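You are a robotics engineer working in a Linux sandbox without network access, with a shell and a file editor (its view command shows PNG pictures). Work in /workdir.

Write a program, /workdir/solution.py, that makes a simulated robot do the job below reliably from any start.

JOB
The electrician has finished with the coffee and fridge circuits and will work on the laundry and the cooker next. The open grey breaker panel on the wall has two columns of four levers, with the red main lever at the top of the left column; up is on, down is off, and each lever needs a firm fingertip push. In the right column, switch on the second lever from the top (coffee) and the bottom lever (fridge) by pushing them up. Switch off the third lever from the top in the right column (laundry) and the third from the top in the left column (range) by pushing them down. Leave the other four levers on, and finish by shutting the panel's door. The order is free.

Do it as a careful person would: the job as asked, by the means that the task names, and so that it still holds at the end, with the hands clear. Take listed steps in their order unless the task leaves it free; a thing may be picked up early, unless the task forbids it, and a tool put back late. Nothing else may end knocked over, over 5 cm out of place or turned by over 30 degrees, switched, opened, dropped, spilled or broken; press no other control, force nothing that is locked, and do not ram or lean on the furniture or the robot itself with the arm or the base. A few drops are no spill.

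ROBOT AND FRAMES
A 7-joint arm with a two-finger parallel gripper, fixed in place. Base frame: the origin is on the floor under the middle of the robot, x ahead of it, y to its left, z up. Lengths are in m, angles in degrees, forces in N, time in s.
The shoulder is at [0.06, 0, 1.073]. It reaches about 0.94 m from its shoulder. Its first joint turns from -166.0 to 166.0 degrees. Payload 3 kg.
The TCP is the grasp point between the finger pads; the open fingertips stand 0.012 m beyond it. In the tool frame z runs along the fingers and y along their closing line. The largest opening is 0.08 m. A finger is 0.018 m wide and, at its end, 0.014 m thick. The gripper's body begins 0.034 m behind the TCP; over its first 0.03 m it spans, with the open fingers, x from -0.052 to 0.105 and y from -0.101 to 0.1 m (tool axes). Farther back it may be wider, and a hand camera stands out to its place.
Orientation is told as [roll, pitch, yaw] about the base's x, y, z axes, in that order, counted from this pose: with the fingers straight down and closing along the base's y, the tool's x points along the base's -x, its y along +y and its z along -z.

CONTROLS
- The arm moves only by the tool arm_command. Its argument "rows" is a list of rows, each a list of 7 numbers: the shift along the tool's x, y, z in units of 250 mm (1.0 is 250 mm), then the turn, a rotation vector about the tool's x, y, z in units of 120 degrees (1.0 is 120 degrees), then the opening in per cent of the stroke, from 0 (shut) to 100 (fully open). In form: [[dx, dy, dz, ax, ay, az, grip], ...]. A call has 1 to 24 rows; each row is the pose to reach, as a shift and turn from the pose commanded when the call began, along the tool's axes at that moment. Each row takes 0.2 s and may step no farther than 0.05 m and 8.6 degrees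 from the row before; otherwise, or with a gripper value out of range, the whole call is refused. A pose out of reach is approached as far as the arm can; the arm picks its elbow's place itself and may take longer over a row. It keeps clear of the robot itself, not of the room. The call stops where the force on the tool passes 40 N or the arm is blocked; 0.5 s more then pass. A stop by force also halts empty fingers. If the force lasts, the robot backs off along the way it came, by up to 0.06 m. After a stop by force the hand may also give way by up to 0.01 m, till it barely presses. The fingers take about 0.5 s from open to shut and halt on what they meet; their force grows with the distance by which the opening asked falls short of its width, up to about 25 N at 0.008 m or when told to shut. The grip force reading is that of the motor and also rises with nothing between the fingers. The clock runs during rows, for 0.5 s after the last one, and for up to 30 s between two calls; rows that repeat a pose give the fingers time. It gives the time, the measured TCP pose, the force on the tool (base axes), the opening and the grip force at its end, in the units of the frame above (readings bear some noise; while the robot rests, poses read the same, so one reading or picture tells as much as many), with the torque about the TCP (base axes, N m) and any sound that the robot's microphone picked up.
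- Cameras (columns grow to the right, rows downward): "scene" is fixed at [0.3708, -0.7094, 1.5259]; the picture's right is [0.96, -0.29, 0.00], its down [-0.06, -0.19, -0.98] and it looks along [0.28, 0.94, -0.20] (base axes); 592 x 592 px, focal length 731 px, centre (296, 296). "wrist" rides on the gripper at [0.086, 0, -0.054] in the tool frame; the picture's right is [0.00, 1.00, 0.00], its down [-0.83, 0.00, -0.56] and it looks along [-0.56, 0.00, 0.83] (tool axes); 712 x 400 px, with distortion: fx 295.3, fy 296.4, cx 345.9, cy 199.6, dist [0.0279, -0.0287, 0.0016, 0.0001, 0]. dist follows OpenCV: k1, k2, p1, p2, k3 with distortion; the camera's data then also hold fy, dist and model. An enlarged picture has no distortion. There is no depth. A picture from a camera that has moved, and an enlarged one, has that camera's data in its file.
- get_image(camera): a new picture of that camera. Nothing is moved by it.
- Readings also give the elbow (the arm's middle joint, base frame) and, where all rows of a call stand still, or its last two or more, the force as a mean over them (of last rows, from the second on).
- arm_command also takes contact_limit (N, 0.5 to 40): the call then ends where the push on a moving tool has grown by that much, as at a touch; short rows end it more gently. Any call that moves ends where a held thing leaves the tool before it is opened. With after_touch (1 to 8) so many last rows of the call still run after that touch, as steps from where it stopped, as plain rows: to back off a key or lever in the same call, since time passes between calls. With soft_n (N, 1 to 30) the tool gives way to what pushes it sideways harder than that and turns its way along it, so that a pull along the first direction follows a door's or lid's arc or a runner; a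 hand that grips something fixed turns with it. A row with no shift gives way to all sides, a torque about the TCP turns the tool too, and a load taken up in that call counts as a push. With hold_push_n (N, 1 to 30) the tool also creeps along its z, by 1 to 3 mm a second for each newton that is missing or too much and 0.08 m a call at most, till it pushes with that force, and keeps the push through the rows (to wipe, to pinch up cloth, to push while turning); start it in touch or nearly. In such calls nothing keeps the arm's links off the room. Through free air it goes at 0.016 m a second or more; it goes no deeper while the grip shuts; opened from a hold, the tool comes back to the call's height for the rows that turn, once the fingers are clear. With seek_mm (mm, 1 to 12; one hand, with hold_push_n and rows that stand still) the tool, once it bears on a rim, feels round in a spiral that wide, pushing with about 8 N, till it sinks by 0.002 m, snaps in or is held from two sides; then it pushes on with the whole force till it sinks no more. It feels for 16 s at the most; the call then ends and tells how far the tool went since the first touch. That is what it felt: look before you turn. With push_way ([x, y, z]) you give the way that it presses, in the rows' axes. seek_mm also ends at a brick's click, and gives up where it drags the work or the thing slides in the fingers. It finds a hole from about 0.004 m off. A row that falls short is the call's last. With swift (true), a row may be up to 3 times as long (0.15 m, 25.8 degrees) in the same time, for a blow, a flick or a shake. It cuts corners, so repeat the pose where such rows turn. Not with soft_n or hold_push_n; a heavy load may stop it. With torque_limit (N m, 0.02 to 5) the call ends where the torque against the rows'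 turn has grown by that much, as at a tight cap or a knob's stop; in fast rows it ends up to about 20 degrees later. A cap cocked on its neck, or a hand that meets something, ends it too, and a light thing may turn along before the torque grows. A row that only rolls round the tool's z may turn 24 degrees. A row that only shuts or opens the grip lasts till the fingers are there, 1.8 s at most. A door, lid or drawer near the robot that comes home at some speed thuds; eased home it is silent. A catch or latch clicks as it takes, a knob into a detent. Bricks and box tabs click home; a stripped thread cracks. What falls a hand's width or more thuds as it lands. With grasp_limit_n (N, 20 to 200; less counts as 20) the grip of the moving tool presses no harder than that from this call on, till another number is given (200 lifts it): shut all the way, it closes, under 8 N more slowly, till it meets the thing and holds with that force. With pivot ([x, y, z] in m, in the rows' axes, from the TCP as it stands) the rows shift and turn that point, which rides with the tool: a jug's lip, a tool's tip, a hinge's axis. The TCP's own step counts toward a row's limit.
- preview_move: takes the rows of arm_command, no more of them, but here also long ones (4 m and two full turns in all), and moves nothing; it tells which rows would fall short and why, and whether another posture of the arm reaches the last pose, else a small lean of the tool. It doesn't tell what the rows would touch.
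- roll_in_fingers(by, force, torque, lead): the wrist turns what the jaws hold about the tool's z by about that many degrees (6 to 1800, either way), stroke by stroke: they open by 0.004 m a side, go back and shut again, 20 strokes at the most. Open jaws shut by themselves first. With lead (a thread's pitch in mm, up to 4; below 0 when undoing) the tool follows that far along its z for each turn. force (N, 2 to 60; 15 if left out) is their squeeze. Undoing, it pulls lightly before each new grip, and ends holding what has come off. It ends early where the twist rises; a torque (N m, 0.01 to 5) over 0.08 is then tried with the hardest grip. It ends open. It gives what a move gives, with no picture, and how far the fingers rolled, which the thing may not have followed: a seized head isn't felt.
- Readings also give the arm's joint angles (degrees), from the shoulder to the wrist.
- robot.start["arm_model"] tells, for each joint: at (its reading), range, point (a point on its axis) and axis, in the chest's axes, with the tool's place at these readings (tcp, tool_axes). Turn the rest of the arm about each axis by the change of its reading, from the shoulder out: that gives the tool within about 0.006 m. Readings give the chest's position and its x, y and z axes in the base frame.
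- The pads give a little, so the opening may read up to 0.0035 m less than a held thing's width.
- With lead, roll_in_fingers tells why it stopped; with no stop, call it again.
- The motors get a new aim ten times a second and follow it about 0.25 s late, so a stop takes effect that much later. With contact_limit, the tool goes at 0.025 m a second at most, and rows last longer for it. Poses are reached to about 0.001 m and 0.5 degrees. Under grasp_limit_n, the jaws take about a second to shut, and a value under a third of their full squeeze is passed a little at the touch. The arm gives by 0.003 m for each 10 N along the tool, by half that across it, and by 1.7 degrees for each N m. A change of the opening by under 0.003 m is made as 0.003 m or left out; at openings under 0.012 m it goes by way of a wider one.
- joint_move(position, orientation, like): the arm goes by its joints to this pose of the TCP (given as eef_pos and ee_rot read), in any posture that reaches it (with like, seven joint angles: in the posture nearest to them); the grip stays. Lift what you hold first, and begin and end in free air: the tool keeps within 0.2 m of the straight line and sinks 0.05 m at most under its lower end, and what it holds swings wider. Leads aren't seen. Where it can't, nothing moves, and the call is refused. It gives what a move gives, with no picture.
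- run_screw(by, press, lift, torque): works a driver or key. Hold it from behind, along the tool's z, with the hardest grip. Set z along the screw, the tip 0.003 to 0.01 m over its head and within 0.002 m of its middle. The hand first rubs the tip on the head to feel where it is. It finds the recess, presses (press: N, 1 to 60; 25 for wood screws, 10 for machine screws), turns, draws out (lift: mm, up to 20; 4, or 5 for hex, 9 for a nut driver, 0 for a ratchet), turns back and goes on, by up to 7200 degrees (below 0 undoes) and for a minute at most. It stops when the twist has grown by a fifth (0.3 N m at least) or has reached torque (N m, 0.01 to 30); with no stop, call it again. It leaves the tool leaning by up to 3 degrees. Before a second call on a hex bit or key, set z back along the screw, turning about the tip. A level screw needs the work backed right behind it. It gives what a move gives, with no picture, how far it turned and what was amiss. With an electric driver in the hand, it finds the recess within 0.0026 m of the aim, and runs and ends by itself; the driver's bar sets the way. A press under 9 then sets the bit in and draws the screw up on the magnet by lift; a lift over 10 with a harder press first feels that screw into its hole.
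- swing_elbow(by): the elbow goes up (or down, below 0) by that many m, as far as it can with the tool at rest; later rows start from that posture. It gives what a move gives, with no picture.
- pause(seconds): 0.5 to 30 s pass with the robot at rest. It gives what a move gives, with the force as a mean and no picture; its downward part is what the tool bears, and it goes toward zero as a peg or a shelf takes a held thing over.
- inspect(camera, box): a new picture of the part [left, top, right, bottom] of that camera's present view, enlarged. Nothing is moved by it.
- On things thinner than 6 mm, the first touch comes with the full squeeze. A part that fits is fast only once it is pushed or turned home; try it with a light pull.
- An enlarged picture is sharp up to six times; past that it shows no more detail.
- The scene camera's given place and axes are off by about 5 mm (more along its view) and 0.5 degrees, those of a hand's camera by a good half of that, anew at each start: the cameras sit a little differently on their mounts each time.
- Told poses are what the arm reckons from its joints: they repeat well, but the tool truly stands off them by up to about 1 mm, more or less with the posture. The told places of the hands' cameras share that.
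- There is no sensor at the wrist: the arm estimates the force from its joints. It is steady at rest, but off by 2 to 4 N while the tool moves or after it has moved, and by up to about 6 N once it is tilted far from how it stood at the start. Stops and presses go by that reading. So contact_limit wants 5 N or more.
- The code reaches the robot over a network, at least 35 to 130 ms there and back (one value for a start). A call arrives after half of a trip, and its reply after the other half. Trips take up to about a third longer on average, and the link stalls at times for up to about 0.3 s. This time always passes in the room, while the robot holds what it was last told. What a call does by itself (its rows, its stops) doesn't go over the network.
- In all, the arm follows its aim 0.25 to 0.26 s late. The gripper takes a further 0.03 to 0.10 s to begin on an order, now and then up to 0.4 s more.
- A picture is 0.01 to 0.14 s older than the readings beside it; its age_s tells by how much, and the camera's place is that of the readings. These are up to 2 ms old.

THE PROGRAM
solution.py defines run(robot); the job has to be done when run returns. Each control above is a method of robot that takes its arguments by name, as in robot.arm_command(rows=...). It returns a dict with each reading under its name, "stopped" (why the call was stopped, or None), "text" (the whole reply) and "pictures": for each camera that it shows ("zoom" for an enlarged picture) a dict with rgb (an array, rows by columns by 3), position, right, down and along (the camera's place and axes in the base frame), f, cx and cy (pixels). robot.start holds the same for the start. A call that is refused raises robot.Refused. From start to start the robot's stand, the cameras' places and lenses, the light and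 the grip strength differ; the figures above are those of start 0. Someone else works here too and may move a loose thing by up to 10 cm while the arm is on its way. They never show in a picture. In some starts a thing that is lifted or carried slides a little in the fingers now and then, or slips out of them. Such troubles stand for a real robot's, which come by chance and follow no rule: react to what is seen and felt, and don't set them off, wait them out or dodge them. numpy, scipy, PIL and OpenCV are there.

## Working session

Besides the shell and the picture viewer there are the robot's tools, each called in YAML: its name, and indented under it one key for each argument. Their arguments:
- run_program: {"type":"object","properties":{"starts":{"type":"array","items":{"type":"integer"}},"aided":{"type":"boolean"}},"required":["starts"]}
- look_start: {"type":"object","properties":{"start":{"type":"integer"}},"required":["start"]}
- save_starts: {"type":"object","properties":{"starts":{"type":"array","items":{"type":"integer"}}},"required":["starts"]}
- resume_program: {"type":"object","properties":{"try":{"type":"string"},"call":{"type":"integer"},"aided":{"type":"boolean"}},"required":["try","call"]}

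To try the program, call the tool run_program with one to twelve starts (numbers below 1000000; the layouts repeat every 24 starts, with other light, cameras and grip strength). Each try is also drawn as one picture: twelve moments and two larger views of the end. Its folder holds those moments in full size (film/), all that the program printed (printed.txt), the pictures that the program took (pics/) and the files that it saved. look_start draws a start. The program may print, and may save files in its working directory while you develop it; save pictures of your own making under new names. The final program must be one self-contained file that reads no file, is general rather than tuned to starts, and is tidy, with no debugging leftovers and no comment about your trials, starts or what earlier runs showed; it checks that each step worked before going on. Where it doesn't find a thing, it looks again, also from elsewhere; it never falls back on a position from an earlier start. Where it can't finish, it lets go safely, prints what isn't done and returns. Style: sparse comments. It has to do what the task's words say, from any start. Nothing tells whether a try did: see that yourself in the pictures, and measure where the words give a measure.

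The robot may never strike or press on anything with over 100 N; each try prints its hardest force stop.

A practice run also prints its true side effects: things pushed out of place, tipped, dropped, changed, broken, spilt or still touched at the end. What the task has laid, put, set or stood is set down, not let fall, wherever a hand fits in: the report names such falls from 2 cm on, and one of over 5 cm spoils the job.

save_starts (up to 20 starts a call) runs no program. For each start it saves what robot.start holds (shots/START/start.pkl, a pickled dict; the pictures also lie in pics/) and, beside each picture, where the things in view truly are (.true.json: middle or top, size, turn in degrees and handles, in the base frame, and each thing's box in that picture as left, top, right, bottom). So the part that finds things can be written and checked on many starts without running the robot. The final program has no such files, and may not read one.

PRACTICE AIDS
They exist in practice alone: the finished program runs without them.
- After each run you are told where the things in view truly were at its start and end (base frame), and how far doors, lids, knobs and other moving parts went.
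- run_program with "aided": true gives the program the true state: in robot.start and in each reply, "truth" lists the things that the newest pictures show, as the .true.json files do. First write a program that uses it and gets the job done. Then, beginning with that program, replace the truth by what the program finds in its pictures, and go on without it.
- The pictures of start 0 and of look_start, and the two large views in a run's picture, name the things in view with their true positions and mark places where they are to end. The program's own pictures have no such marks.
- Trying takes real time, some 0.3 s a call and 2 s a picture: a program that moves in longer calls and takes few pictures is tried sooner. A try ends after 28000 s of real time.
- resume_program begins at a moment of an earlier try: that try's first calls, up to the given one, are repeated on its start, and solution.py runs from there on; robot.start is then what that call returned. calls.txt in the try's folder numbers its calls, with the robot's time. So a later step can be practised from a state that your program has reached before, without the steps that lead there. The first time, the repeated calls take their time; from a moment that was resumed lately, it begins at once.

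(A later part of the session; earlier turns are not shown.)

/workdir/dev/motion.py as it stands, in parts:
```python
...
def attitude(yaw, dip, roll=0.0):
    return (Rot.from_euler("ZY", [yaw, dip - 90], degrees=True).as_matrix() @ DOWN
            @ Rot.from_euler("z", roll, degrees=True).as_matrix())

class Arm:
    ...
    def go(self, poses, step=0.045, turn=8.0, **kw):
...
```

run_program:
  starts: [0]
  aided: true

```text
start 0: the program ran to its end; ended at 15 s after 15 calls; force stops 0; side effects: none; picture: runs/002_start0/film.png
truly, at the start (base frame, m): coffee breaker middle [0.765, -0.075, 1.378], turned to -25.0 degrees (shut -25.0, open 25.0); fridge breaker middle [0.765, -0.075, 1.178], turned to -25.0 degrees (shut -25.0, open 25.0); laundry breaker middle [0.765, -0.075, 1.292], turned to 25.0 degrees (shut -25.0, open 25.0); range breaker middle [0.766, 0.075, 1.292], turned to 25.0 degrees (shut -25.0, open 25.0); breaker panel door middle [0.594, 0.241, 1.35], turned to 120.0 degrees (shut 0.0, open 120.0)
truly, at the end (base frame, m): coffee breaker middle [0.765, -0.075, 1.378], turned to -25.0 degrees (shut -25.0, open 25.0); fridge breaker middle [0.765, -0.075, 1.178], turned to -25.0 degrees (shut -25.0, open 25.0); laundry breaker middle [0.765, -0.075, 1.292], turned to 25.0 degrees (shut -25.0, open 25.0); range breaker middle [0.766, 0.075, 1.292], turned to 25.0 degrees (shut -25.0, open 25.0); breaker panel door middle [0.594, 0.241, 1.35], turned to 120.0 degrees (shut 0.0, open 120.0); counter breaker middle [0.766, 0.075, 1.392], turned to 25.0 degrees (shut -25.0, open 25.0); main breaker middle [0.766, 0.075, 1.492], turned to 25.0 degrees (shut -25.0, open 25.0)
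truly, parts that move: coffee breaker turns from -25 (shut) to 25 (open) degrees: -25 at the start, -25 to -25 on the way, -25 at the end; fridge breaker turns from -25 (shut) to 25 (open) degrees: -25 at the start, -25 to -25 on the way, -25 at the end; laundry breaker turns from -25 (shut) to 25 (open) degrees: 25 at the start, 25 to 25 on the way, 25 at the end; range breaker turns from -25 (shut) to 25 (open) degrees: 25 at the start, 25 to 25 on the way, 25 at the end; breaker panel door turns from 0 (shut) to 120 (open) degrees: 120 at the start, 120 to 120 on the way, 120 at the end; counter breaker turns from -25 (shut) to 25 (open) degrees: 25 at the start, 25 to 25 on the way, 25 at the end; main breaker turns from -25 (shut) to 25 (open) degrees: 25 at the start, 25 to 25 on the way, 25 at the end; lights breaker turns from -25 (shut) to 25 (open) degrees: 25 at the start, 25 to 25 on the way, 25 at the end
35 0.1  1.4 ]
t: 13.4
eef_pos: [0.3511, 0.0997, 1.4003]
ee_rot: [-0.3, -70.1, 0.1]
force: [-0.8, 4.0, 2.1]
torque: [-0.35, 0.37, -0.52]
opening: 0.0
gripper_force: 19.5
joint angles: [-56.3, -97.0, 22.9, 146.1, 69.8, 68.9, -33.4]
elbow: [-0.092, 0.2871, 1.1101]
joints allow a turn about the tool's z of: [150.0, 0.0]
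chest position: [-0.0001, 0.0001, 1.073]
chest axes: [[1.0, 0.0, 0.0001], [0.0, 1.0, -0.0001], [-0.0001, 0.0001, 1.0]]
[]
look6
[0.3  0.45 1.4 ]
t: 14.9
eef_pos: [0.3459, 0.1319, 1.4002]
ee_rot: [1.0, -68.7, -2.6]
force: [-0.7, 2.3, 2.4]
torque: [-0.11, 0.45, -0.36]
opening: 0.0
gripper_force: 19.6
joint angles: [-54.4, -98.7, 24.6, 143.8, 66.6, 69.7, -26.4]
elbow: [-0.1011, 0.283, 1.0991]
out of reach, approached as far as the arm can: row 1 (row 1: the arm would meet the robot's body; short by 0.012 m and 1.0 degrees)
joints allow a turn about the tool's z of: [140.0, 0.0]
chest position: [0.0, -0.0, 1.073]
chest axes: [[1.0, 0.0, 0.0], [0.0, 1.0, 0.0], [0.0, 0.0, 1.0]]
[]
[{'name': 'coffee breaker', 'centre': [0.765, -0.075, 1.378], 'handles': [[0.758, -0.075, 1.375]], 'moves': 'turns', 'axis': [0.0, 1.0, 0.0], 'pivot': [0.78, -0.075, 1.385], 'now': -25.0, 'shut_open': [-25.0, 25.0]}, {'name': 'fridge breaker', 'centre': [0.765, -0.075, 1.178], 'handles': [[0.758, -0.075, 1.175]], 'moves': 'turns', 'axis': [0.0, 1.0, 0.0], 'pivot': [0.78, -0.075, 1.185], 'now': -25.0, 'shut_open': [-25.0, 25.0]}, {'name': 'laundry breaker', 'centre': [0.765, -0.075, 1.292], 'handles': [[0.758, -0.075, 1.295]], 'moves': 'turns', 'axis': [0.0, 1.0, 0.0], 'pivot': [0.78, -0.075, 1.285], 'now': 25.0, 'shut_open': [-25.0, 25.0]}, {'name': 'range breaker', 'centre': [0.766, 0.075, 1.292], 'handles': [[0.758, 0.075, 1.295]], 'moves': 'turns', 'axis': [0.0, 1.0, 0.0], 'pivot': [0.78, 0.075, 1.285], 'now': 25.0, 'shut_open': [-25.0, 25.0]}, {'name': 'breaker panel door', 'centre': [0.594, 0.241, 1.35], 'handles': [[0.509, 0.331, 1.35]], 'moves': 'turns', 'axis': [0.0, 0.0, -1.0], 'pivot': [0.737, 0.162, 1.35], 'now': 120.0, 'shut_open': [0.0, 120.0]}, {'name': 'counter breaker', 'centre': [0.766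, 0.075, 1.392], 'handles': [[0.758, 0.075, 1.395]], 'moves': 'turns', 'axis': [0.0, 1.0, 0.0], 'pivot': [0.78, 0.075, 1.385], 'now': 25.0, 'shut_open': [-25.0, 25.0]}, {'name': 'main breaker', 'centre': [0.766, 0.075, 1.492], 'handles': [[0.758, 0.075, 1.495]], 'moves': 'turns', 'axis': [0.0, 1.0, 0.0], 'pivot': [0.78, 0.075, 1.485], 'now': 25.0, 'shut_open': [-25.0, 25.0]}]
```

```bash
cd /workdir/runs/002_start0; ls -R . | head -60; cat printed.txt | cut -c1-300 | head -150; cat calls.txt | cut -c1-200
```

```text
.:
calls.txt
film
film.png
pics
printed.txt
solution.py

./film:
00_0s.png
01_0s.png
02_8s.png
03_8s.png
04_8s.png
05_8s.png
06_10s.png
07_10s.png
08_15s.png
09_15s.png
10_15s.png
11_15s.png

./pics:
000_scene.json
000_scene.png
000_wrist.json
000_wrist.png
002_wrist.json
002_wrist.png
003_zoom.json
003_zoom.png
005_wrist.json
005_wrist.png
008_wrist.json
008_wrist.png
009_scene.json
009_scene.png
011_wrist.json
011_wrist.png
012_scene.json
012_scene.png
013_zoom.json
013_zoom.png
017_wrist.json
017_wrist.png
look1
[0.4 0.  1.4]
t: 2.0
eef_pos: [0.3998, 0.0007, 1.4005]
ee_rot: [0.0, -56.1, -0.3]
force: [-1.2, 0.5, 1.8]
torque: [-0.02, 0.22, -0.13]
opening: 0.08
gripper_force: 0.0
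joint angles: [-6.6, -62.9, 3.6, 142.0, 8.0, 44.9, -5.7]
elbow: [-0.1821, 0.0331, 1.2901]
joints allow a turn about the tool's z of: [0.0, -250.0]
chest position: [-0.0001, -0.0, 1.073]
chest axes: [[1.0, 0.0, 0.0], [0.0, 1.0, 0.0], [0.0, 0.0, 1.0]]
[]
taken
dict_keys(['stopped', 'text', 'taken', 'truth', 'pictures'])
1.12 times; it has an f, cx and cy of its own
{'position': array([0.306 , 0.0014, 1.3584]), 'right': array([3.e-03, 1.e+00, 8.e-04]), 'down': array([-6.e-03, -8.e-04,  1.e+00]), 'along': array([ 1.   , -0.003,  0.006]), 'f': 329.7, 'cx': 355.8, 'cy': 176.9, 'age_s': 0.042, 'rgb': (398, 712, 3)}
look2
[ 0.55 -0.1   1.36]
t: 3.8
eef_pos: [0.5505, -0.1006, 1.3598]
ee_rot: [-0.3, -55.8, 15.2]
force: [-0.9, 1.9, 1.6]
torque: [-0.15, 0.23, -0.12]
opening: 0.08
gripper_force: 0.0
joint angles: [13.5, -36.3, -22.8, 129.6, 15.3, 33.7, -35.4]
elbow: [-0.0549, -0.06, 1.3729]
joints allow a turn about the tool's z of: [180.0, -220.0]
chest position: [-0.0001, -0.0, 1.073]
chest axes: [[1.0, 0.0, 0.0], [0.0, 1.0, 0.0], [0.0, 0.0, 1.0]]
[]
look3
[0.62 0.   1.3 ]
t: 7.6
eef_pos: [0.6197, 0.0001, 1.2996]
ee_rot: [-151.6, -89.8, 151.6]
force: [-1.0, 2.2, 1.4]
torque: [-0.07, 0.43, -0.43]
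opening: 0.08
gripper_force: 0.1
joint angles: [-70.0, -52.3, 58.8, 132.4, 143.8, 31.1, -102.7]
elbow: [0.05, 0.2339, 1.2999]
joints allow a turn about the tool's z of: [270.0, -150.0]
chest position: [0.0, 0.0001, 1.073]
chest axes: [[1.0, 0.0, 0.0], [0.0, 1.0, 0.0], [0.0, 0.0, 1.0]]
[]
look4
[ 0.7   -0.075  1.36 ]
t: 9.7
eef_pos: [0.7001, -0.0743, 1.3599]
ee_rot: [-2.3, -89.8, 2.3]
force: [-2.2, 2.6, 2.5]
torque: [-0.11, 0.53, -0.37]
opening: 0.0
gripper_force: 19.8
joint angles: [-89.2, -37.4, 67.6, 112.6, 132.9, 30.5, -100.0]
elbow: [0.1339, 0.1679, 1.3429]
joints allow a turn about the tool's z of: [260.0, -150.0]
chest position: [0.0, -0.0, 1.073]
chest axes: [[1.0, 0.0, 0.0], [0.0, 1.0, 0.0], [0.0, 0.0, 1.0]]
[]
look5
[0.35 0.1  1.4 ]
t: 13.4
eef_pos: [0.3511, 0.0997, 1.4003]
ee_rot: [-0.3, -70.1, 0.1]
force: [-0.8, 4.0, 2.1]
torque: [-0.35, 0.37, -0.52]
opening: 0.0
gripper_force: 19.5
joint angles: [-56.3, -97.0, 22.9, 146.1, 69.8, 68.9, -33.4]
elbow: [-0.092, 0.2871, 1.1101]
joints allow a turn about the tool's z of: [150.0, 0.0]
chest position: [-0.0001, 0.0001, 1.073]
chest axes: [[1.0, 0.0, 0.0001], [0.0, 1.0, -0.0001], [-0.0001, 0.0001, 1.0]]
[]
look6
[0.3  0.45 1.4 ]
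t: 14.9
eef_pos: [0.3459, 0.1319, 1.4002]
ee_rot: [1.0, -68.7, -2.6]
force: [-0.7, 2.3, 2.4]
torque: [-0.11, 0.45, -0.36]
opening: 0.0
gripper_force: 19.6
joint angles: [-54.4, -98.7, 24.6, 143.8, 66.6, 69.7, -26.4]
elbow: [-0.1011, 0.283, 1.0991]
out of reach, approached as far as the arm can: row 1 (row 1: the arm would meet the robot's body; short by 0.012 m and 1.0 degrees)
joints allow a turn about the tool's z of: [140.0, 0.0]
chest position: [0.0, -0.0, 1.073]
chest axes: [[1.0, 0.0, 0.0], [0.0, 1.0, 0.0], [0.0, 0.0, 1.0]]
[]
[{'name': 'coffee breaker', 'centre': [0.765, -0.075, 1.378], 'handles': [[0.758, -0.075, 1.375]], 'moves': 'turns', 'axis': [0.0, 1.0, 0.0], 'pivot': [0.78, -0.075, 1.385], 'now': -25.0, 'shut_open': [-25.0, 25.0]}, {'name': 'fridge breaker', 'centre': [0.765, -0.075, 1.178], 'handles': [[0.758, -0
1 2.0 s arm_command
2 2.1 s get_image
3 2.2 s inspect
4 3.8 s arm_command
5 3.9 s get_image
6 7.6 s arm_command
7 7.7 s get_image
8 7.7 s get_image
9 9.7 s arm_command
10 9.8 s get_image
11 9.8 s get_image
12 9.9 s inspect
13 13.4 s arm_command
14 14.9 s arm_command
15 15.0 s get_image
```

View /workdir/runs/002_start0/film.png

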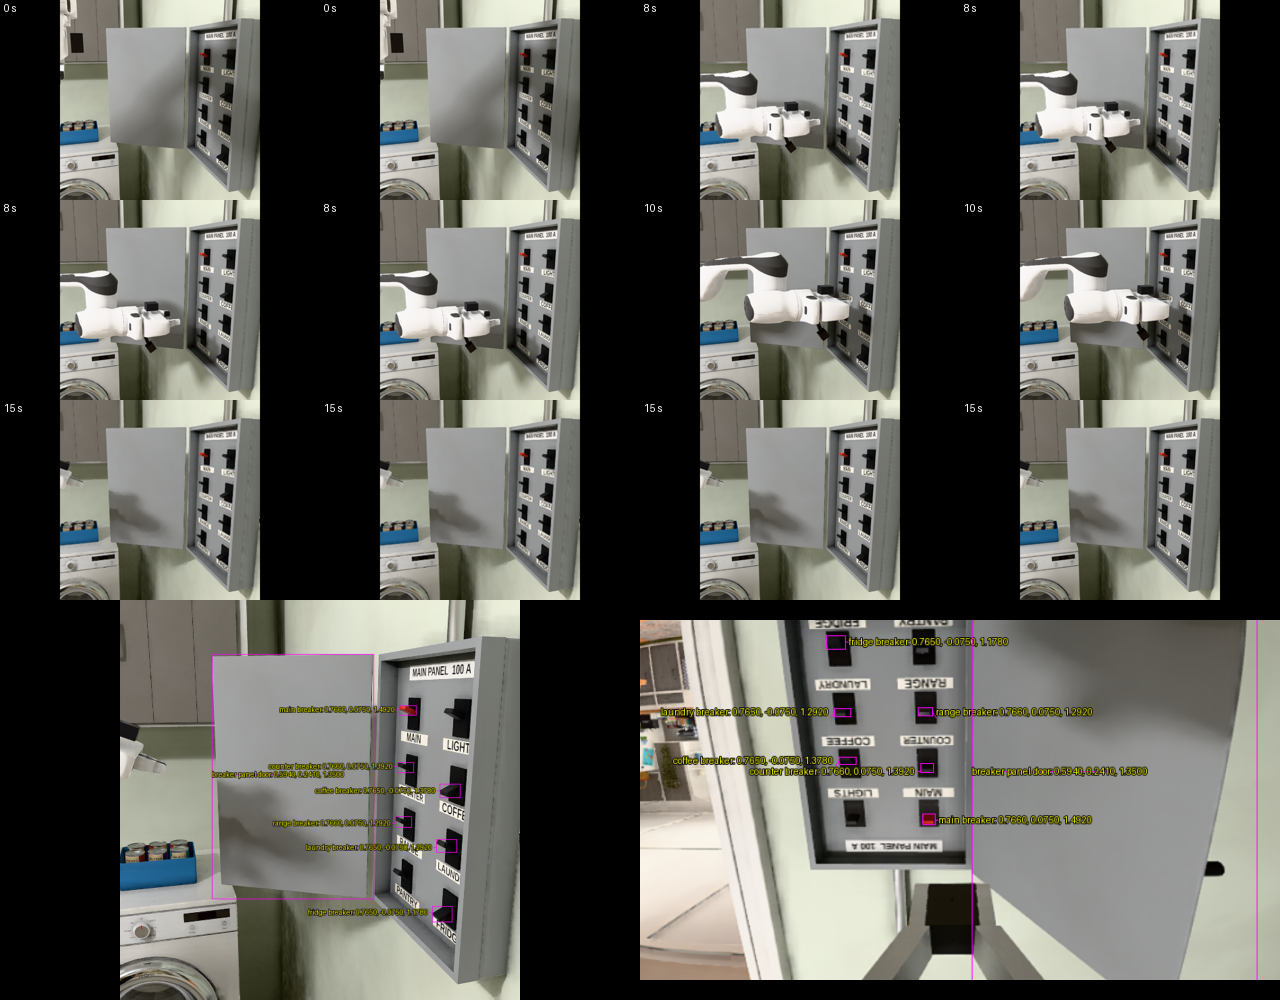

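```bash
cd /workdir/runs/002_start0/pics; python3 -c "
from PIL import Image
W=Image.new('RGB',(712*2,400*3))
for i,n in enumerate(['002_wrist','003_zoom','005_wrist','008_wrist','011_wrist','017_wrist']):
    W.paste(Image.open(n+'.png').rotate(180),(712*(i%2),400*(i//2)))
W.save('/workdir/m.png')
"
```

```text
(no output)
```

View /workdir/m.png

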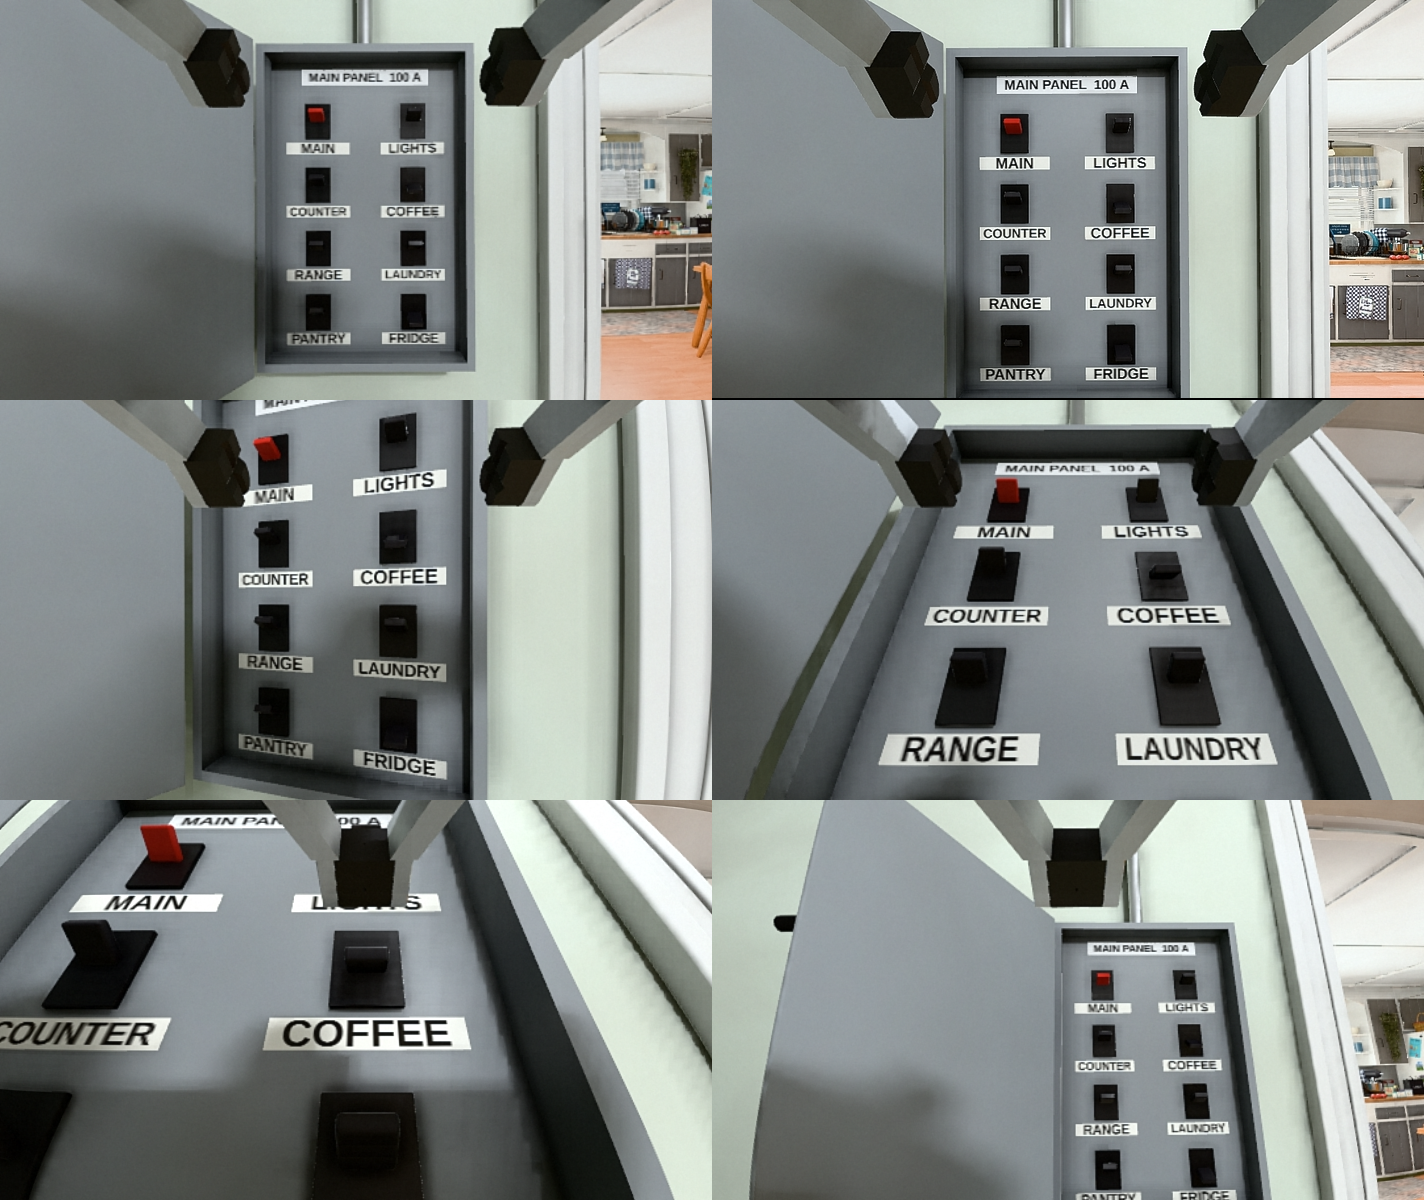

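View /workdir/runs/002_start0/pics/013_zoom.png

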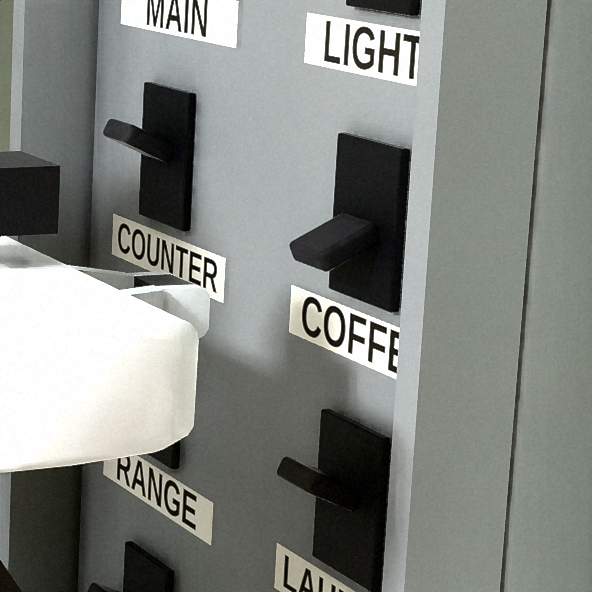

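```bash
cd /workdir; cat > dev/kin.py <<'EOF'
import pickle, numpy as np, sys
sys.path.insert(0,'/workdir/dev')
from motion import *
from scipy.optimize import least_squares
np.set_printoptions(precision=3,suppress=True,linewidth=160)
M=pickle.load(open('/workdir/shots/0/start.pkl','rb'))['arm_model']
AT=np.array(M['at']);RG=np.array(M['range']);PT=np.array(M['point'])+[0,0,1.073];AX=np.array(M['axis']);AX/=np.linalg.norm(AX,axis=1)[:,None]
TCP=np.array(M['tcp'])+[0,0,1.073];TA=np.array(M['tool_axes']).T
def fk(q):
    R=np.eye(3);t=np.zeros(3);pts=[]
    Rs=Rot.from_rotvec(AX*np.radians(np.array(q)-AT)[:,None]).as_matrix()
    for i in range(7):
        pts.append(R@PT[i]+t)
        t=t+R@(PT[i]-Rs[i]@PT[i]);R=R@Rs[i]
    return R@TCP+t,R@TA,np.array(pts)
def ik(p,R,q0,w=0.0):
    mid=RG.mean(1);half=(RG[:,1]-RG[:,0])/2
    def f(q):
        a,b,_=fk(q)
        return np.r_[(a-p)*1000,Rot.from_matrix(R.T@b).as_rotvec()*300,(q-q0)*0.002,w*((q-mid)/half)**4]
    r=least_squares(f,np.clip(q0,RG[:,0]+.1,RG[:,1]-.1),bounds=(RG[:,0],RG[:,1]))
    return r.x,np.linalg.norm(r.fun[:6])
def margin(q): return np.minimum(q-RG[:,0],RG[:,1]-q).min()
def sols(p,R,n=25):
    rng=np.random.default_rng(0);out=[]
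    for k in range(n):
        q,e=ik(np.array(p),R,rng.uniform(RG[:,0],RG[:,1]),1.0)
        if e<1 and not any(np.abs(q-o).max()<12 for o in out): out.append(q)
    return sorted(out,key=lambda q:-margin(q))
if __name__=='__main__':
    print(fk([-89.2, -37.4, 67.6, 112.6, 132.9, 30.5, -100.0]))
    for name,p,R in [('fridge',[0.75,-0.075,1.16],attitude(0,5)),('coffee',[0.75,-0.075,1.36],attitude(0,5)),('range',[0.75,0.175,1.31],attitude(15,5)),
       ('door120',[0.47,0.45,1.25],attitude(-50,10)),('door120 hi',[0.47,0.45,1.5],attitude(-50,10)),('door90',[0.425,0.162,1.25],attitude(-35,10)),('door90 hi',[0.425,0.162,1.5],attitude(-35,10)),('door60',[0.465,0.02,1.25],attitude(-20,20)),('door60 hi',[0.465,0.02,1.5],attitude(-20,20)),('door0',[0.725,-0.138,1.25],attitude(0,20)),('door0 hi',[0.725,-0.138,1.5],attitude(0,20))]:
        print(name)
        for q in sols(p,R)[:5]: print('  ',q.round(0),'m',margin(q).round(0),'elbow',fk(q)[2][3],'wrist',fk(q)[2][4])
EOF
time python3 dev/kin.py
```

```text
(array([ 0.7  , -0.074,  1.36 ]), array([[-0.004,  0.001,  1.   ],
       [ 0.001,  1.   , -0.001],
       [-1.   ,  0.001, -0.004]]), array([[ 0.06 ,  0.   ,  1.073],
       [ 0.06 ,  0.   ,  1.073],
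       [ 0.057,  0.192,  1.324],
       [ 0.134,  0.168,  1.343],
       [ 0.493,  0.013,  1.376],
       [ 0.493,  0.013,  1.376],
       [ 0.6  , -0.074,  1.36 ]]))
fridge
   [-108.  -45.   91.  118.  156.   40. -115.] m 8.0 elbow [0.209 0.189 1.293] wrist [0.547 0.005 1.215]
   [  71.   38.  -86.  117.  156.   37. -122.] m 8.0 elbow [0.203 0.162 1.318] wrist [ 0.548 -0.     1.225]
   [ -84.   78.   96.  115. -157.   32.   82.] m 7.0 elbow [ 0.174 -0.297  1.147] wrist [ 0.543 -0.162  1.166]
   [  96.  -78.  -84.  115. -157.   32.   82.] m 7.0 elbow [ 0.174 -0.297  1.147] wrist [ 0.543 -0.162  1.166]
coffee
   [  79.   21.  -92.   99.  120.   16. -100.] m 44.0 elbow [0.162 0.092 1.369] wrist [0.545 0.012 1.394]
   [-101.  -26.   85.  100.  120.   20.  -97.] m 44.0 elbow [0.166 0.112 1.361] wrist [0.545 0.012 1.388]
   [ -84.   55.  103.  101. -121.   24.   68.] m 43.0 elbow [ 0.165 -0.239  1.27 ] wrist [ 0.541 -0.157  1.346]
   [  96.  -55.  -77.  101. -121.   24.   68.] m 43.0 elbow [ 0.165 -0.24   1.268] wrist [ 0.541 -0.157  1.345]
   [  20.    3.  -21.   93.  125.    1. -124.] m 34.0 elbow [0.158 0.004 1.385] wrist [ 0.548 -0.002  1.428]
range
   [-88. -44.  85. 102. 133.  25. -91.] m 31.0 elbow [0.136 0.218 1.304] wrist [0.528 0.207 1.33 ]
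   [  91.   34.  -89.   99.  134.   18. -101.] m 30.0 elbow [0.138 0.18  1.334] wrist [0.53  0.205 1.346]
   [ 119.  -59.  -79.  104. -134.   33.   77.] m 30.0 elbow [ 0.259 -0.191  1.248] wrist [0.571 0.038 1.309]
   [ -61.   61.  102.  104. -135.   34.   76.] m 29.0 elbow [ 0.262 -0.194  1.241] wrist [0.571 0.039 1.307]
   [ -1.   9.  17. 113.   1. -27.  -4.] m 6.0 elbow [0.187 0.021 1.373] wrist [0.542 0.125 1.241]
door120
   [120.  67. -95.  87. -11.  82.  82.] m 32.0 elbow [-0.014  0.291  1.201] wrist [0.271 0.552 1.274]
   [-60. -69.  83.  87.  -9.  82.  81.] m 30.0 elbow [-0.015  0.294  1.194] wrist [0.271 0.552 1.272]
   [  18.   54.   86.   83. -126.  149.  105.] m 14.0 elbow [0.281 0.16  1.253] wrist [0.276 0.548 1.309]
   [-144.  -29. -135.   81.  -89.  127.  113.] m 6.0 elbow [0.192 0.167 1.321] wrist [0.281 0.549 1.319]
   [ 26.  93. 114.  85. 144. 155.  53.] m 6.0 elbow [0.314 0.205 1.088] wrist [0.279 0.568 1.234]
door120 hi
door90
   [-19. -69.  49. 154. -33.  36.  82.] m 20.0 elbow [-0.18   0.148  1.238] wrist [0.206 0.209 1.274]
   [ -49.   70.  133.  151. -118.  144.  101.] m 18.0 elbow [ 0.287 -0.172  1.233] wrist [0.211 0.206 1.303]
   [ 150.   83. -122.  156.    0.   31.   58.] m 14.0 elbow [-0.174  0.213  1.153] wrist [0.208 0.222 1.24 ]
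door90 hi
   [-14. -50.  33. 119. -41.  56.  64.] m 49.0 elbow [-0.123  0.091  1.328] wrist [0.207 0.218 1.498]
   [ 67. -35.  -6. 115. -85.  97.  82.] m 37.0 elbow [ 0.024 -0.108  1.379] wrist [0.206 0.209 1.523]
   [ 130.   75. -141.  121.   12.   46.   29.] m 23.0 elbow [-0.085  0.255  1.217] wrist [0.223 0.252 1.46 ]
   [ -50.   52.  148.  117. -121.  135.   74.] m 16.0 elbow [ 0.227 -0.13   1.321] wrist [0.206 0.212 1.512]
   [  3.  88. 144. 119. 138. 145.   9.] m 11.0 elbow [0.371 0.064 1.148] wrist [0.238 0.276 1.45 ]
door60
   [-109.   76.  144.  158. -103.   81.   82.] m 16.0 elbow [ 0.01  -0.291  1.213] wrist [0.248 0.006 1.309]
   [  5. -53.  -2. 158. -76.  23.  81.] m 16.0 elbow [-0.143 -0.019  1.328] wrist [0.248 0.006 1.308]
   [ 133.   77. -127.  158.   75.   23.  -25.] m 16.0 elbow [-0.097  0.262  1.19 ] wrist [0.269 0.131 1.246]
   [-41. -71.  51. 159.  67.  16. -20.] m 15.0 elbow [-0.11   0.235  1.223] wrist [0.266 0.124 1.243]
   [ -44.  -53.   33.  137. -148.  -22. -187.] m 11.0 elbow [-0.06   0.18   1.318] wrist [0.307 0.066 1.403]
door60 hi
   [ 22. -47.  -5. 123. -53.  50.  51.] m 51.0 elbow [-0.098 -0.073  1.349] wrist [0.241 0.029 1.519]
   [ 46. -50. -15. 121. -68.  63.  58.] m 49.0 elbow [-0.057 -0.149  1.339] wrist [0.242 0.022 1.527]
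   [-49. -61.  29. 125.  33.  40.  -6.] m 38.0 elbow [-0.067  0.207  1.291] wrist [0.257 0.105 1.488]
   [ 115.   69. -148.  123.   53.   50.  -18.] m 16.0 elbow [-0.013  0.262  1.253] wrist [0.264 0.122 1.492]
   [-87.  64. 156. 120. -97.  99.  62.] m 8.0 elbow [ 0.106 -0.249  1.279] wrist [0.242 0.018 1.532]
door0
   [-103.  -17.   88.  111.  103.   21.  -92.] m 54.0 elbow [0.161 0.07  1.375] wrist [ 0.531 -0.05   1.323]
   [ -95.   50.   95.  111. -101.   17.   54.] m 49.0 elbow [ 0.122 -0.243  1.282] wrist [ 0.513 -0.209  1.272]
   [  85.  -47.  -86.  110. -100.   15.   55.] m 48.0 elbow [ 0.122 -0.235  1.291] wrist [ 0.513 -0.21   1.273]
   [ 25.   1. -31. 110.  95.   6. -96.] m 39.0 elbow [ 0.148 -0.007  1.388] wrist [ 0.534 -0.05   1.33 ]
   [ -2.   1.  -5. 110.  94.   6. -96.] m 39.0 elbow [ 0.148 -0.009  1.388] wrist [ 0.534 -0.051  1.33 ]
door0 hi
   [ 89. -34. -76.  85. -47.  33.  14.] m 65.0 elbow [ 0.136 -0.163  1.346] wrist [ 0.501 -0.16   1.491]
   [ 79.   9. -98.  86.  44.  31. -37.] m 64.0 elbow [0.148 0.022 1.387] wrist [ 0.507 -0.084  1.505]
   [  68.   24. -102.   83.   68.   42.  -46.] m 62.0 elbow [0.177 0.076 1.368] wrist [ 0.51  -0.075  1.513]
   [ 84. -25. -79.  87. -30.  27.   5.] m 60.0 elbow [ 0.128 -0.128  1.366] wrist [ 0.501 -0.146  1.488]
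   [-65.  -2.  51.  87.  29.  27. -30.] m 60.0 elbow [ 0.136 -0.01   1.39 ] wrist [ 0.504 -0.094  1.499]
real	0m19.015s
user	0m19.068s
sys	0m0.052s
```

```bash
cd /workdir; cat > dev/k2.py <<'EOF'
from kin import *
q0=np.array([-6.6, -62.9, 3.6, 142.0, 8.0, 44.9, -5.7])
def tip(h,th,r,z,n=0):
    a=np.radians(th); d=np.array([-np.sin(a),-np.cos(a),0]); nn=np.array([-np.cos(a),np.sin(a),0])
    return np.array([*h,z])+r*d+n*nn
for hy in (0.162,0.262):
  for z,dip,y0 in ((1.45,25,-30),(1.43,20,-35)):
    print('hinge',hy,z,dip,y0); q=q0.copy(); h=(0.737,hy)
    for th,r,n,yaw in [(100,.38,0,-10),(110,.38,0,-20),(120,.38,0,y0),(120,.38,.045,y0),(120,.295,.045,y0),(120,.295,.014,y0),(105,.295,.014,y0),(90,.295,.014,y0),(75,.295,.014,-25),(60,.295,.01,-20),(40,.295,.01,-15),(20,.295,.005,-5),(0,.295,0,0)]:
        R=attitude(yaw,dip); p=tip(h,th,r,z,n)-0.012*R[:,2]
        q,e=ik(p,R,q,0.3); P=fk(q)[2]
        print(th,r,p,q.round(0),'e%.1f m%.0f'%(e,margin(q)),P[3],P[4],'%.3f'%np.linalg.norm(P[4]-P[0]))
for y in (-0.075,0.025):
  for dip in (20,25,30):
    for z,yy,yaw in ((1.15,y,-8),(1.27,y,-8),(1.27,y+.15,15)):
        R=attitude(yaw,dip); q,e=ik(np.array([0.75,yy,z]),R,np.array([0,0,0,110,0,-20,0.]),0)
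        print(yy,dip,z,q.round(0),'e%.1f'%e)
EOF
cd dev; python3 k2.py
```

```text
hinge 0.162 1.45 25 -30
100 0.38 [0.352 0.23  1.455] [-13. -65.  32. 127.   3.  52.  29.] e0.0 m34 [-0.182  0.1    1.268] [0.128 0.225 1.473] 0.464
110 0.38 [0.37  0.296 1.455] [-22. -60.  44. 114.  -2.  61.  44.] e0.0 m39 [-0.145  0.145  1.282] [0.147 0.312 1.485] 0.524
120 0.38 [0.398 0.357 1.455] [-38. -56.  56.  96.  -3.  74.  52.] e0.0 m43 [-0.084  0.2    1.287] [0.181 0.402 1.494] 0.595
120 0.38 [0.421 0.396 1.455] [-47. -54.  62.  86.  -2.  76.  54.] e0.0 m45 [-0.048  0.22   1.289] [0.204 0.439 1.496] 0.626
120 0.295 [0.495 0.354 1.455] [-53. -51.  63.  88.  -1.  68.  51.] e0.0 m48 [-0.015  0.221  1.301] [0.278 0.4   1.493] 0.619
120 0.295 [0.479 0.327 1.455] [-47. -52.  58.  95.  -1.  66.  50.] e0.0 m47 [-0.04   0.212  1.3  ] [0.262 0.375 1.491] 0.597
105 0.295 [0.446 0.257 1.455] [-36. -56.  48. 109.  -3.  61.  46.] e0.0 m43 [-0.09   0.186  1.296] [0.23  0.309 1.487] 0.544
90 0.295 [0.433 0.181 1.455] [-29. -58.  38. 119.  -6.  56.  42.] e0.0 m41 [-0.119  0.158  1.296] [0.217 0.238 1.483] 0.500
75 0.295 [0.439 0.104 1.455] [-22. -57.  27. 128.  -8.  46.  34.] e0.0 m42 [-0.133  0.12   1.307] [0.22  0.151 1.476] 0.460
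60 0.295 [0.466 0.027 1.455] [-18. -52.  17. 131.  -9.  37.  24.] e0.0 m43 [-0.121  0.085  1.331] [0.246 0.069 1.47 ] 0.444
40 0.295 [ 0.529 -0.055  1.455] [-14. -39.   6. 127.  -7.  27.  12.] e0.0 m47 [-0.069  0.041  1.37 ] [ 0.308 -0.015  1.465] 0.464
20 0.295 [ 0.621 -0.113  1.455] [ -1. -22.  -9. 114.   6.  23. -10.] e0.0 m56 [ 0.017 -0.012  1.397] [ 0.399 -0.077  1.464] 0.523
0 0.295 [ 0.726 -0.133  1.455] [ -1.  -2. -11.  93.  23.  27. -26.] e0.0 m60 [ 0.128 -0.016  1.392] [ 0.505 -0.094  1.471] 0.605
hinge 0.162 1.43 20 -35
100 0.38 [0.352 0.23  1.434] [-11. -69.  33. 134.  -0.  45.  33.] e0.0 m30 [-0.196  0.095  1.251] [0.127 0.221 1.436] 0.430
110 0.38 [0.369 0.296 1.434] [-20. -63.  44. 121.  -6.  55.  48.] e0.0 m36 [-0.161  0.14   1.269] [0.145 0.308 1.45 ] 0.494
120 0.38 [0.399 0.358 1.434] [-39. -60.  58.  99.  -7.  73.  58.] e0.0 m39 [-0.091  0.212  1.271] [0.183 0.418 1.461] 0.584
120 0.38 [0.421 0.397 1.434] [-47. -57.  64.  89.  -6.  76.  59.] e0.0 m42 [-0.055  0.231  1.274] [0.206 0.456 1.463] 0.617
120 0.295 [0.495 0.355 1.434] [-53. -55.  65.  91.  -6.  67.  57.] e0.0 m44 [-0.022  0.235  1.285] [0.28  0.415 1.46 ] 0.609
120 0.295 [0.479 0.328 1.434] [-48. -56.  60.  98.  -6.  65.  56.] e0.0 m43 [-0.047  0.226  1.284] [0.264 0.389 1.459] 0.585
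105 0.295 [0.446 0.258 1.434] [-37. -59.  50. 113.  -9.  59.  53.] e0.0 m40 [-0.097  0.197  1.281] [0.232 0.322 1.456] 0.529
90 0.295 [0.433 0.182 1.434] [-29. -60.  41. 123. -13.  54.  51.] e0.0 m39 [-0.126  0.167  1.283] [0.219 0.249 1.453] 0.481
75 0.295 [0.438 0.104 1.434] [-20. -59.  27. 135. -15.  39.  41.] e0.0 m39 [-0.147  0.114  1.298] [0.217 0.144 1.442] 0.426
60 0.295 [0.466 0.027 1.434] [-16. -54.  16. 138. -17.  28.  32.] e0.0 m36 [-0.133  0.078  1.324] [0.243 0.059 1.434] 0.410
40 0.295 [ 0.529 -0.055  1.434] [-11. -40.   3. 134. -17.  18.  20.] e0.0 m40 [-0.078  0.031  1.367] [ 0.306 -0.027  1.427] 0.432
20 0.295 [ 0.62  -0.113  1.434] [ 11. -24. -19. 121.  -5.  12.  -3.] e0.0 m45 [ 0.008 -0.038  1.393] [ 0.397 -0.088  1.422] 0.493
0 0.295 [ 0.726 -0.133  1.434] [ 16.  -4. -25.  99.  30.  17. -34.] e0.0 m50 [ 0.121 -0.019  1.393] [ 0.506 -0.084  1.436] 0.581
hinge 0.262 1.45 25 -30
100 0.38 [0.352 0.33  1.455] [-21. -63.  44. 115.   7.  57.  36.] e0.0 m36 [-0.156  0.142  1.272] [0.129 0.317 1.478] 0.519
110 0.38 [0.37  0.396 1.455] [-34. -58.  55.  97.   3.  69.  48.] e0.0 m41 [-0.105  0.192  1.279] [0.148 0.407 1.489] 0.589
120 0.38 [0.398 0.457 1.455] [-55. -57.  67.  71.   3.  86.  55.] e0.0 m42 [-0.018  0.245  1.274] [0.181 0.5   1.497] 0.666
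120 0.38 [0.421 0.496 1.455] [-69. -56.  74.  53.   6.  92.  56.] e0.0 m43 [0.045 0.259 1.271] [0.204 0.537 1.498] 0.700
120 0.295 [0.495 0.454 1.455] [-72. -54.  74.  61.   7.  82.  53.] e0.0 m45 [0.059 0.255 1.277] [0.278 0.498 1.495] 0.688
120 0.295 [0.479 0.427 1.455] [-63. -54.  69.  72.   5.  78.  52.] e0.0 m45 [0.019 0.248 1.281] [0.262 0.472 1.494] 0.664
105 0.295 [0.446 0.357 1.455] [-47. -56.  58.  92.   2.  71.  49.] e0.0 m43 [-0.051  0.223  1.284] [0.229 0.405 1.491] 0.606
90 0.295 [0.433 0.281 1.455] [-37. -58.  49. 106.  -1.  64.  46.] e0.0 m41 [-0.092  0.193  1.288] [0.216 0.333 1.488] 0.554
75 0.295 [0.439 0.204 1.455] [-28. -57.  39. 119.  -4.  53.  40.] e0.0 m42 [-0.118  0.154  1.3  ] [0.219 0.244 1.481] 0.501
60 0.295 [0.466 0.127 1.455] [-24. -53.  30. 126.  -5.  42.  31.] e0.0 m46 [-0.115  0.121  1.321] [0.245 0.159 1.474] 0.469
40 0.295 [0.529 0.045 1.455] [-22. -42.  21. 126.  -5.  31.  20.] e0.0 m48 [-0.071  0.084  1.36 ] [0.306 0.073 1.468] 0.471
20 0.295 [ 0.621 -0.013  1.455] [-14. -24.  10. 116.   3.  23.   2.] e0.0 m56 [0.01  0.027 1.395] [0.396 0.004 1.463] 0.515
0 0.295 [ 0.726 -0.033  1.455] [-13.  -5.   9.  97.   8.  23.  -8.] e0.0 m56 [0.116 0.001 1.395] [ 0.502 -0.02   1.464] 0.590
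hinge 0.262 1.43 20 -35
100 0.38 [0.352 0.33  1.434] [-19. -66.  45. 122.   4.  50.  39.] e0.0 m33 [-0.172  0.139  1.256] [0.127 0.313 1.441] 0.488
110 0.38 [0.369 0.396 1.434] [-31. -61.  55. 105.  -1.  62.  52.] e0.0 m38 [-0.124  0.188  1.267] [0.145 0.404 1.453] 0.561
120 0.38 [0.399 0.458 1.434] [-55. -60.  68.  74.  -1.  85.  60.] e0.0 m39 [-0.026  0.254  1.259] [0.183 0.517 1.463] 0.659
120 0.38 [0.421 0.497 1.434] [-67. -59.  75.  57.   1.  92.  60.] e0.0 m40 [0.034 0.269 1.256] [0.206 0.555 1.464] 0.694
120 0.295 [0.495 0.455 1.434] [-70. -57.  75.  65.   1.  82.  59.] e0.0 m42 [0.049 0.265 1.264] [0.279 0.514 1.462] 0.681
120 0.295 [0.479 0.428 1.434] [-62. -57.  71.  76.  -1.  77.  58.] e0.0 m42 [0.011 0.258 1.268] [0.264 0.487 1.461] 0.656
105 0.295 [0.446 0.358 1.434] [-47. -59.  61.  95.  -4.  70.  56.] e0.0 m40 [-0.058  0.231  1.272] [0.231 0.419 1.459] 0.595
90 0.295 [0.433 0.282 1.434] [-37. -60.  52. 110.  -8.  63.  54.] e0.0 m39 [-0.099  0.2    1.277] [0.218 0.345 1.457] 0.540
75 0.295 [0.438 0.204 1.434] [-25. -59.  39. 126. -10.  46.  46.] e0.0 m40 [-0.133  0.147  1.292] [0.216 0.238 1.447] 0.470
60 0.295 [0.466 0.127 1.434] [-21. -55.  29. 133. -12.  34.  38.] e0.0 m41 [-0.128  0.115  1.314] [0.242 0.151 1.44 ] 0.436
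40 0.295 [0.529 0.045 1.434] [-19. -43.  19. 132. -13.  21.  28.] e0.0 m42 [-0.081  0.079  1.357] [0.305 0.063 1.432] 0.439
20 0.295 [ 0.62  -0.013  1.434] [ -7. -25.   4. 122.  -7.  12.   9.] e0.0 m45 [0.004 0.013 1.395] [ 0.396 -0.006  1.423] 0.485
0 0.295 [ 0.726 -0.033  1.434] [ -2.  -6.  -0. 104.  10.  12. -10.] e0.0 m45 [ 0.11  -0.002  1.396] [ 0.502 -0.017  1.424] 0.564
-0.075 20 1.15 [ -1.  12.  -4. 125.   6. -27.  -3.] e0.0
-0.075 20 1.27 [ 33.   4. -37. 117.  17. -11. -13.] e0.0
0.075 20 1.27 [  22.   12.  -32.   93. -101.  -26.  100.] e0.0
-0.075 25 1.15 [  2.  11.  -7. 124.   7. -20.  -4.] e0.0
-0.075 25 1.27 [ -0.   2.  -9. 116. -18.  -3.  18.] e0.0
0.075 25 1.27 [  1.   2.  10. 111.  55.   4. -57.] e0.0
-0.075 30 1.15 [  8.   9. -13. 123.   6. -12.  -3.] e0.0
-0.075 30 1.27 [ -3.   1.  -4. 114.  -9.   5.   9.] e0.0
0.075 30 1.27 [  2.   1.   6. 112.  36.   9. -39.] e0.0
0.025 20 1.15 [ 19.  14.  -8. 121.  37. -29. -25.] e0.0
0.025 20 1.27 [-13.  12.  31.  94. 100. -27. -98.] e0.0
0.175 20 1.27 [  3.   6.  11. 114.  -2. -10.   1.] e0.0
0.025 25 1.15 [ 35.  14. -25. 119.  46. -20. -31.] e0.0
0.025 25 1.27 [  1.   1.  -4. 111. -59.   6.  61.] e0.0
0.175 25 1.27 [  6.   5.   9. 113.   2.  -2.  -3.] e0.0
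0.025 30 1.15 [ 61.  16. -58. 123.  18. -10.  -0.] e0.0
0.025 30 1.27 [  1.   1.  -1. 112. -40.  10.  43.] e0.0
0.175 30 1.27 [  7.   4.   8. 110.   1.   5.  -2.] e0.0
```

```bash
cd /workdir; cat dev/motion.py > solution.py; cat >> solution.py <<'EOF'

def run(robot):
    np.set_printoptions(precision=4, suppress=True, linewidth=200)
    a = Arm(robot)
    T = {t["name"]: t for t in robot.start["truth"]}
    def now(name):
        r = robot.get_image(camera="scene") if False else a.last
        return {t["name"]: t for t in r["truth"]}.get(name, {}).get("now")
    def show(tag, name=None):
        r = a.last
        extra = [l for l in r["text"].split("\n") if l.split(":")[0] not in ("t","eef_pos","ee_rot","force","torque","opening","gripper_force","joint angles","elbow","chest position","chest axes") and not l.startswith("joints allow")]
        print(tag, r["t"], (np.array(r["eef_pos"]) - a.p).round(4), r["eef_pos"], r["force"], r["joint angles"], now(name), r["stopped"], extra)
    def at(tip, R):
        return (np.array(tip) - 0.012 * R[:, 2], R)
    a.go([([0.40, 0.0, 1.40], attitude(0, 34))]); show("look1")
    robot.get_image(camera="wrist")
    a.grip = 0
    for name, s, yaw, dip in (("coffee breaker", 1, -8, 20), ("laundry breaker", -1, -8, 20), ("fridge breaker", 1, -8, 25), ("range breaker", -1, 15, 20)):
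        P = np.array(T[name]["pivot"]); R = attitude(yaw, dip)
        def pt(out, h): return at(P + [-out, 0, s * h], R)
        a.go([pt(0.08, -0.032)]); show("pre " + name, name)
        a.go([pt(0.018, -0.032)], contact_limit=10); show("in", name)
        robot.get_image(camera="scene")
        for h in np.arange(-0.026, 0.004, 0.002):
            ok = a.go([pt(0.018, h)] * 3); show("h %.3f" % h, name)
            if not ok: break
        robot.get_image(camera="scene")
        a.go([pt(0.018, -0.01), pt(0.08, -0.01)]); show("out", name)
    h = np.array(T["breaker panel door"]["pivot"]); h[2] = 1.45
    def dp(th, r, n, yaw, dip=25):
        t = np.radians(th)
        return at(h + r * np.array([-np.sin(t), -np.cos(t), 0]) + n * np.array([-np.cos(t), np.sin(t), 0]), attitude(yaw, dip))
    D = "breaker panel door"
    a.go([([0.45, h[1] - 0.12, 1.45], attitude(0, 25))]); show("back", D)
    for w in [(100,.38,0,-10),(120,.38,0,-30),(120,.38,.045,-30)]:
        a.go([dp(*w)]); show(str(w), D)
    robot.get_image(camera="wrist"); robot.get_image(camera="scene")
    a.go([dp(120,.295,.045,-30)]); show("in", D)
    robot.get_image(camera="wrist"); robot.get_image(camera="scene")
    for th in [120, 115, 110, 100, 90, 80, 70, 60, 50, 40, 30, 20, 10, 5, 3, 2, 1.5, 1, 0.5, 0, -0.5, -1]:
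        ok = a.go([dp(th, .295, np.interp(th, [0, 90], [0.004, 0.014]), np.interp(th, [0, 90], [0, -30]))], step=0.015); show("door %g" % th, D)
        if th in (90, 40, 3): robot.get_image(camera="scene")
        if not ok: break
    a.go([dp(0, .295, 0.1, 0)]); show("off", D)
    a.go([([0.40, 0.0, 1.40], attitude(0, 34))]); show("look1", D)
    robot.get_image(camera="wrist"); robot.get_image(camera="scene")
EOF
```

```text
(no output)
```

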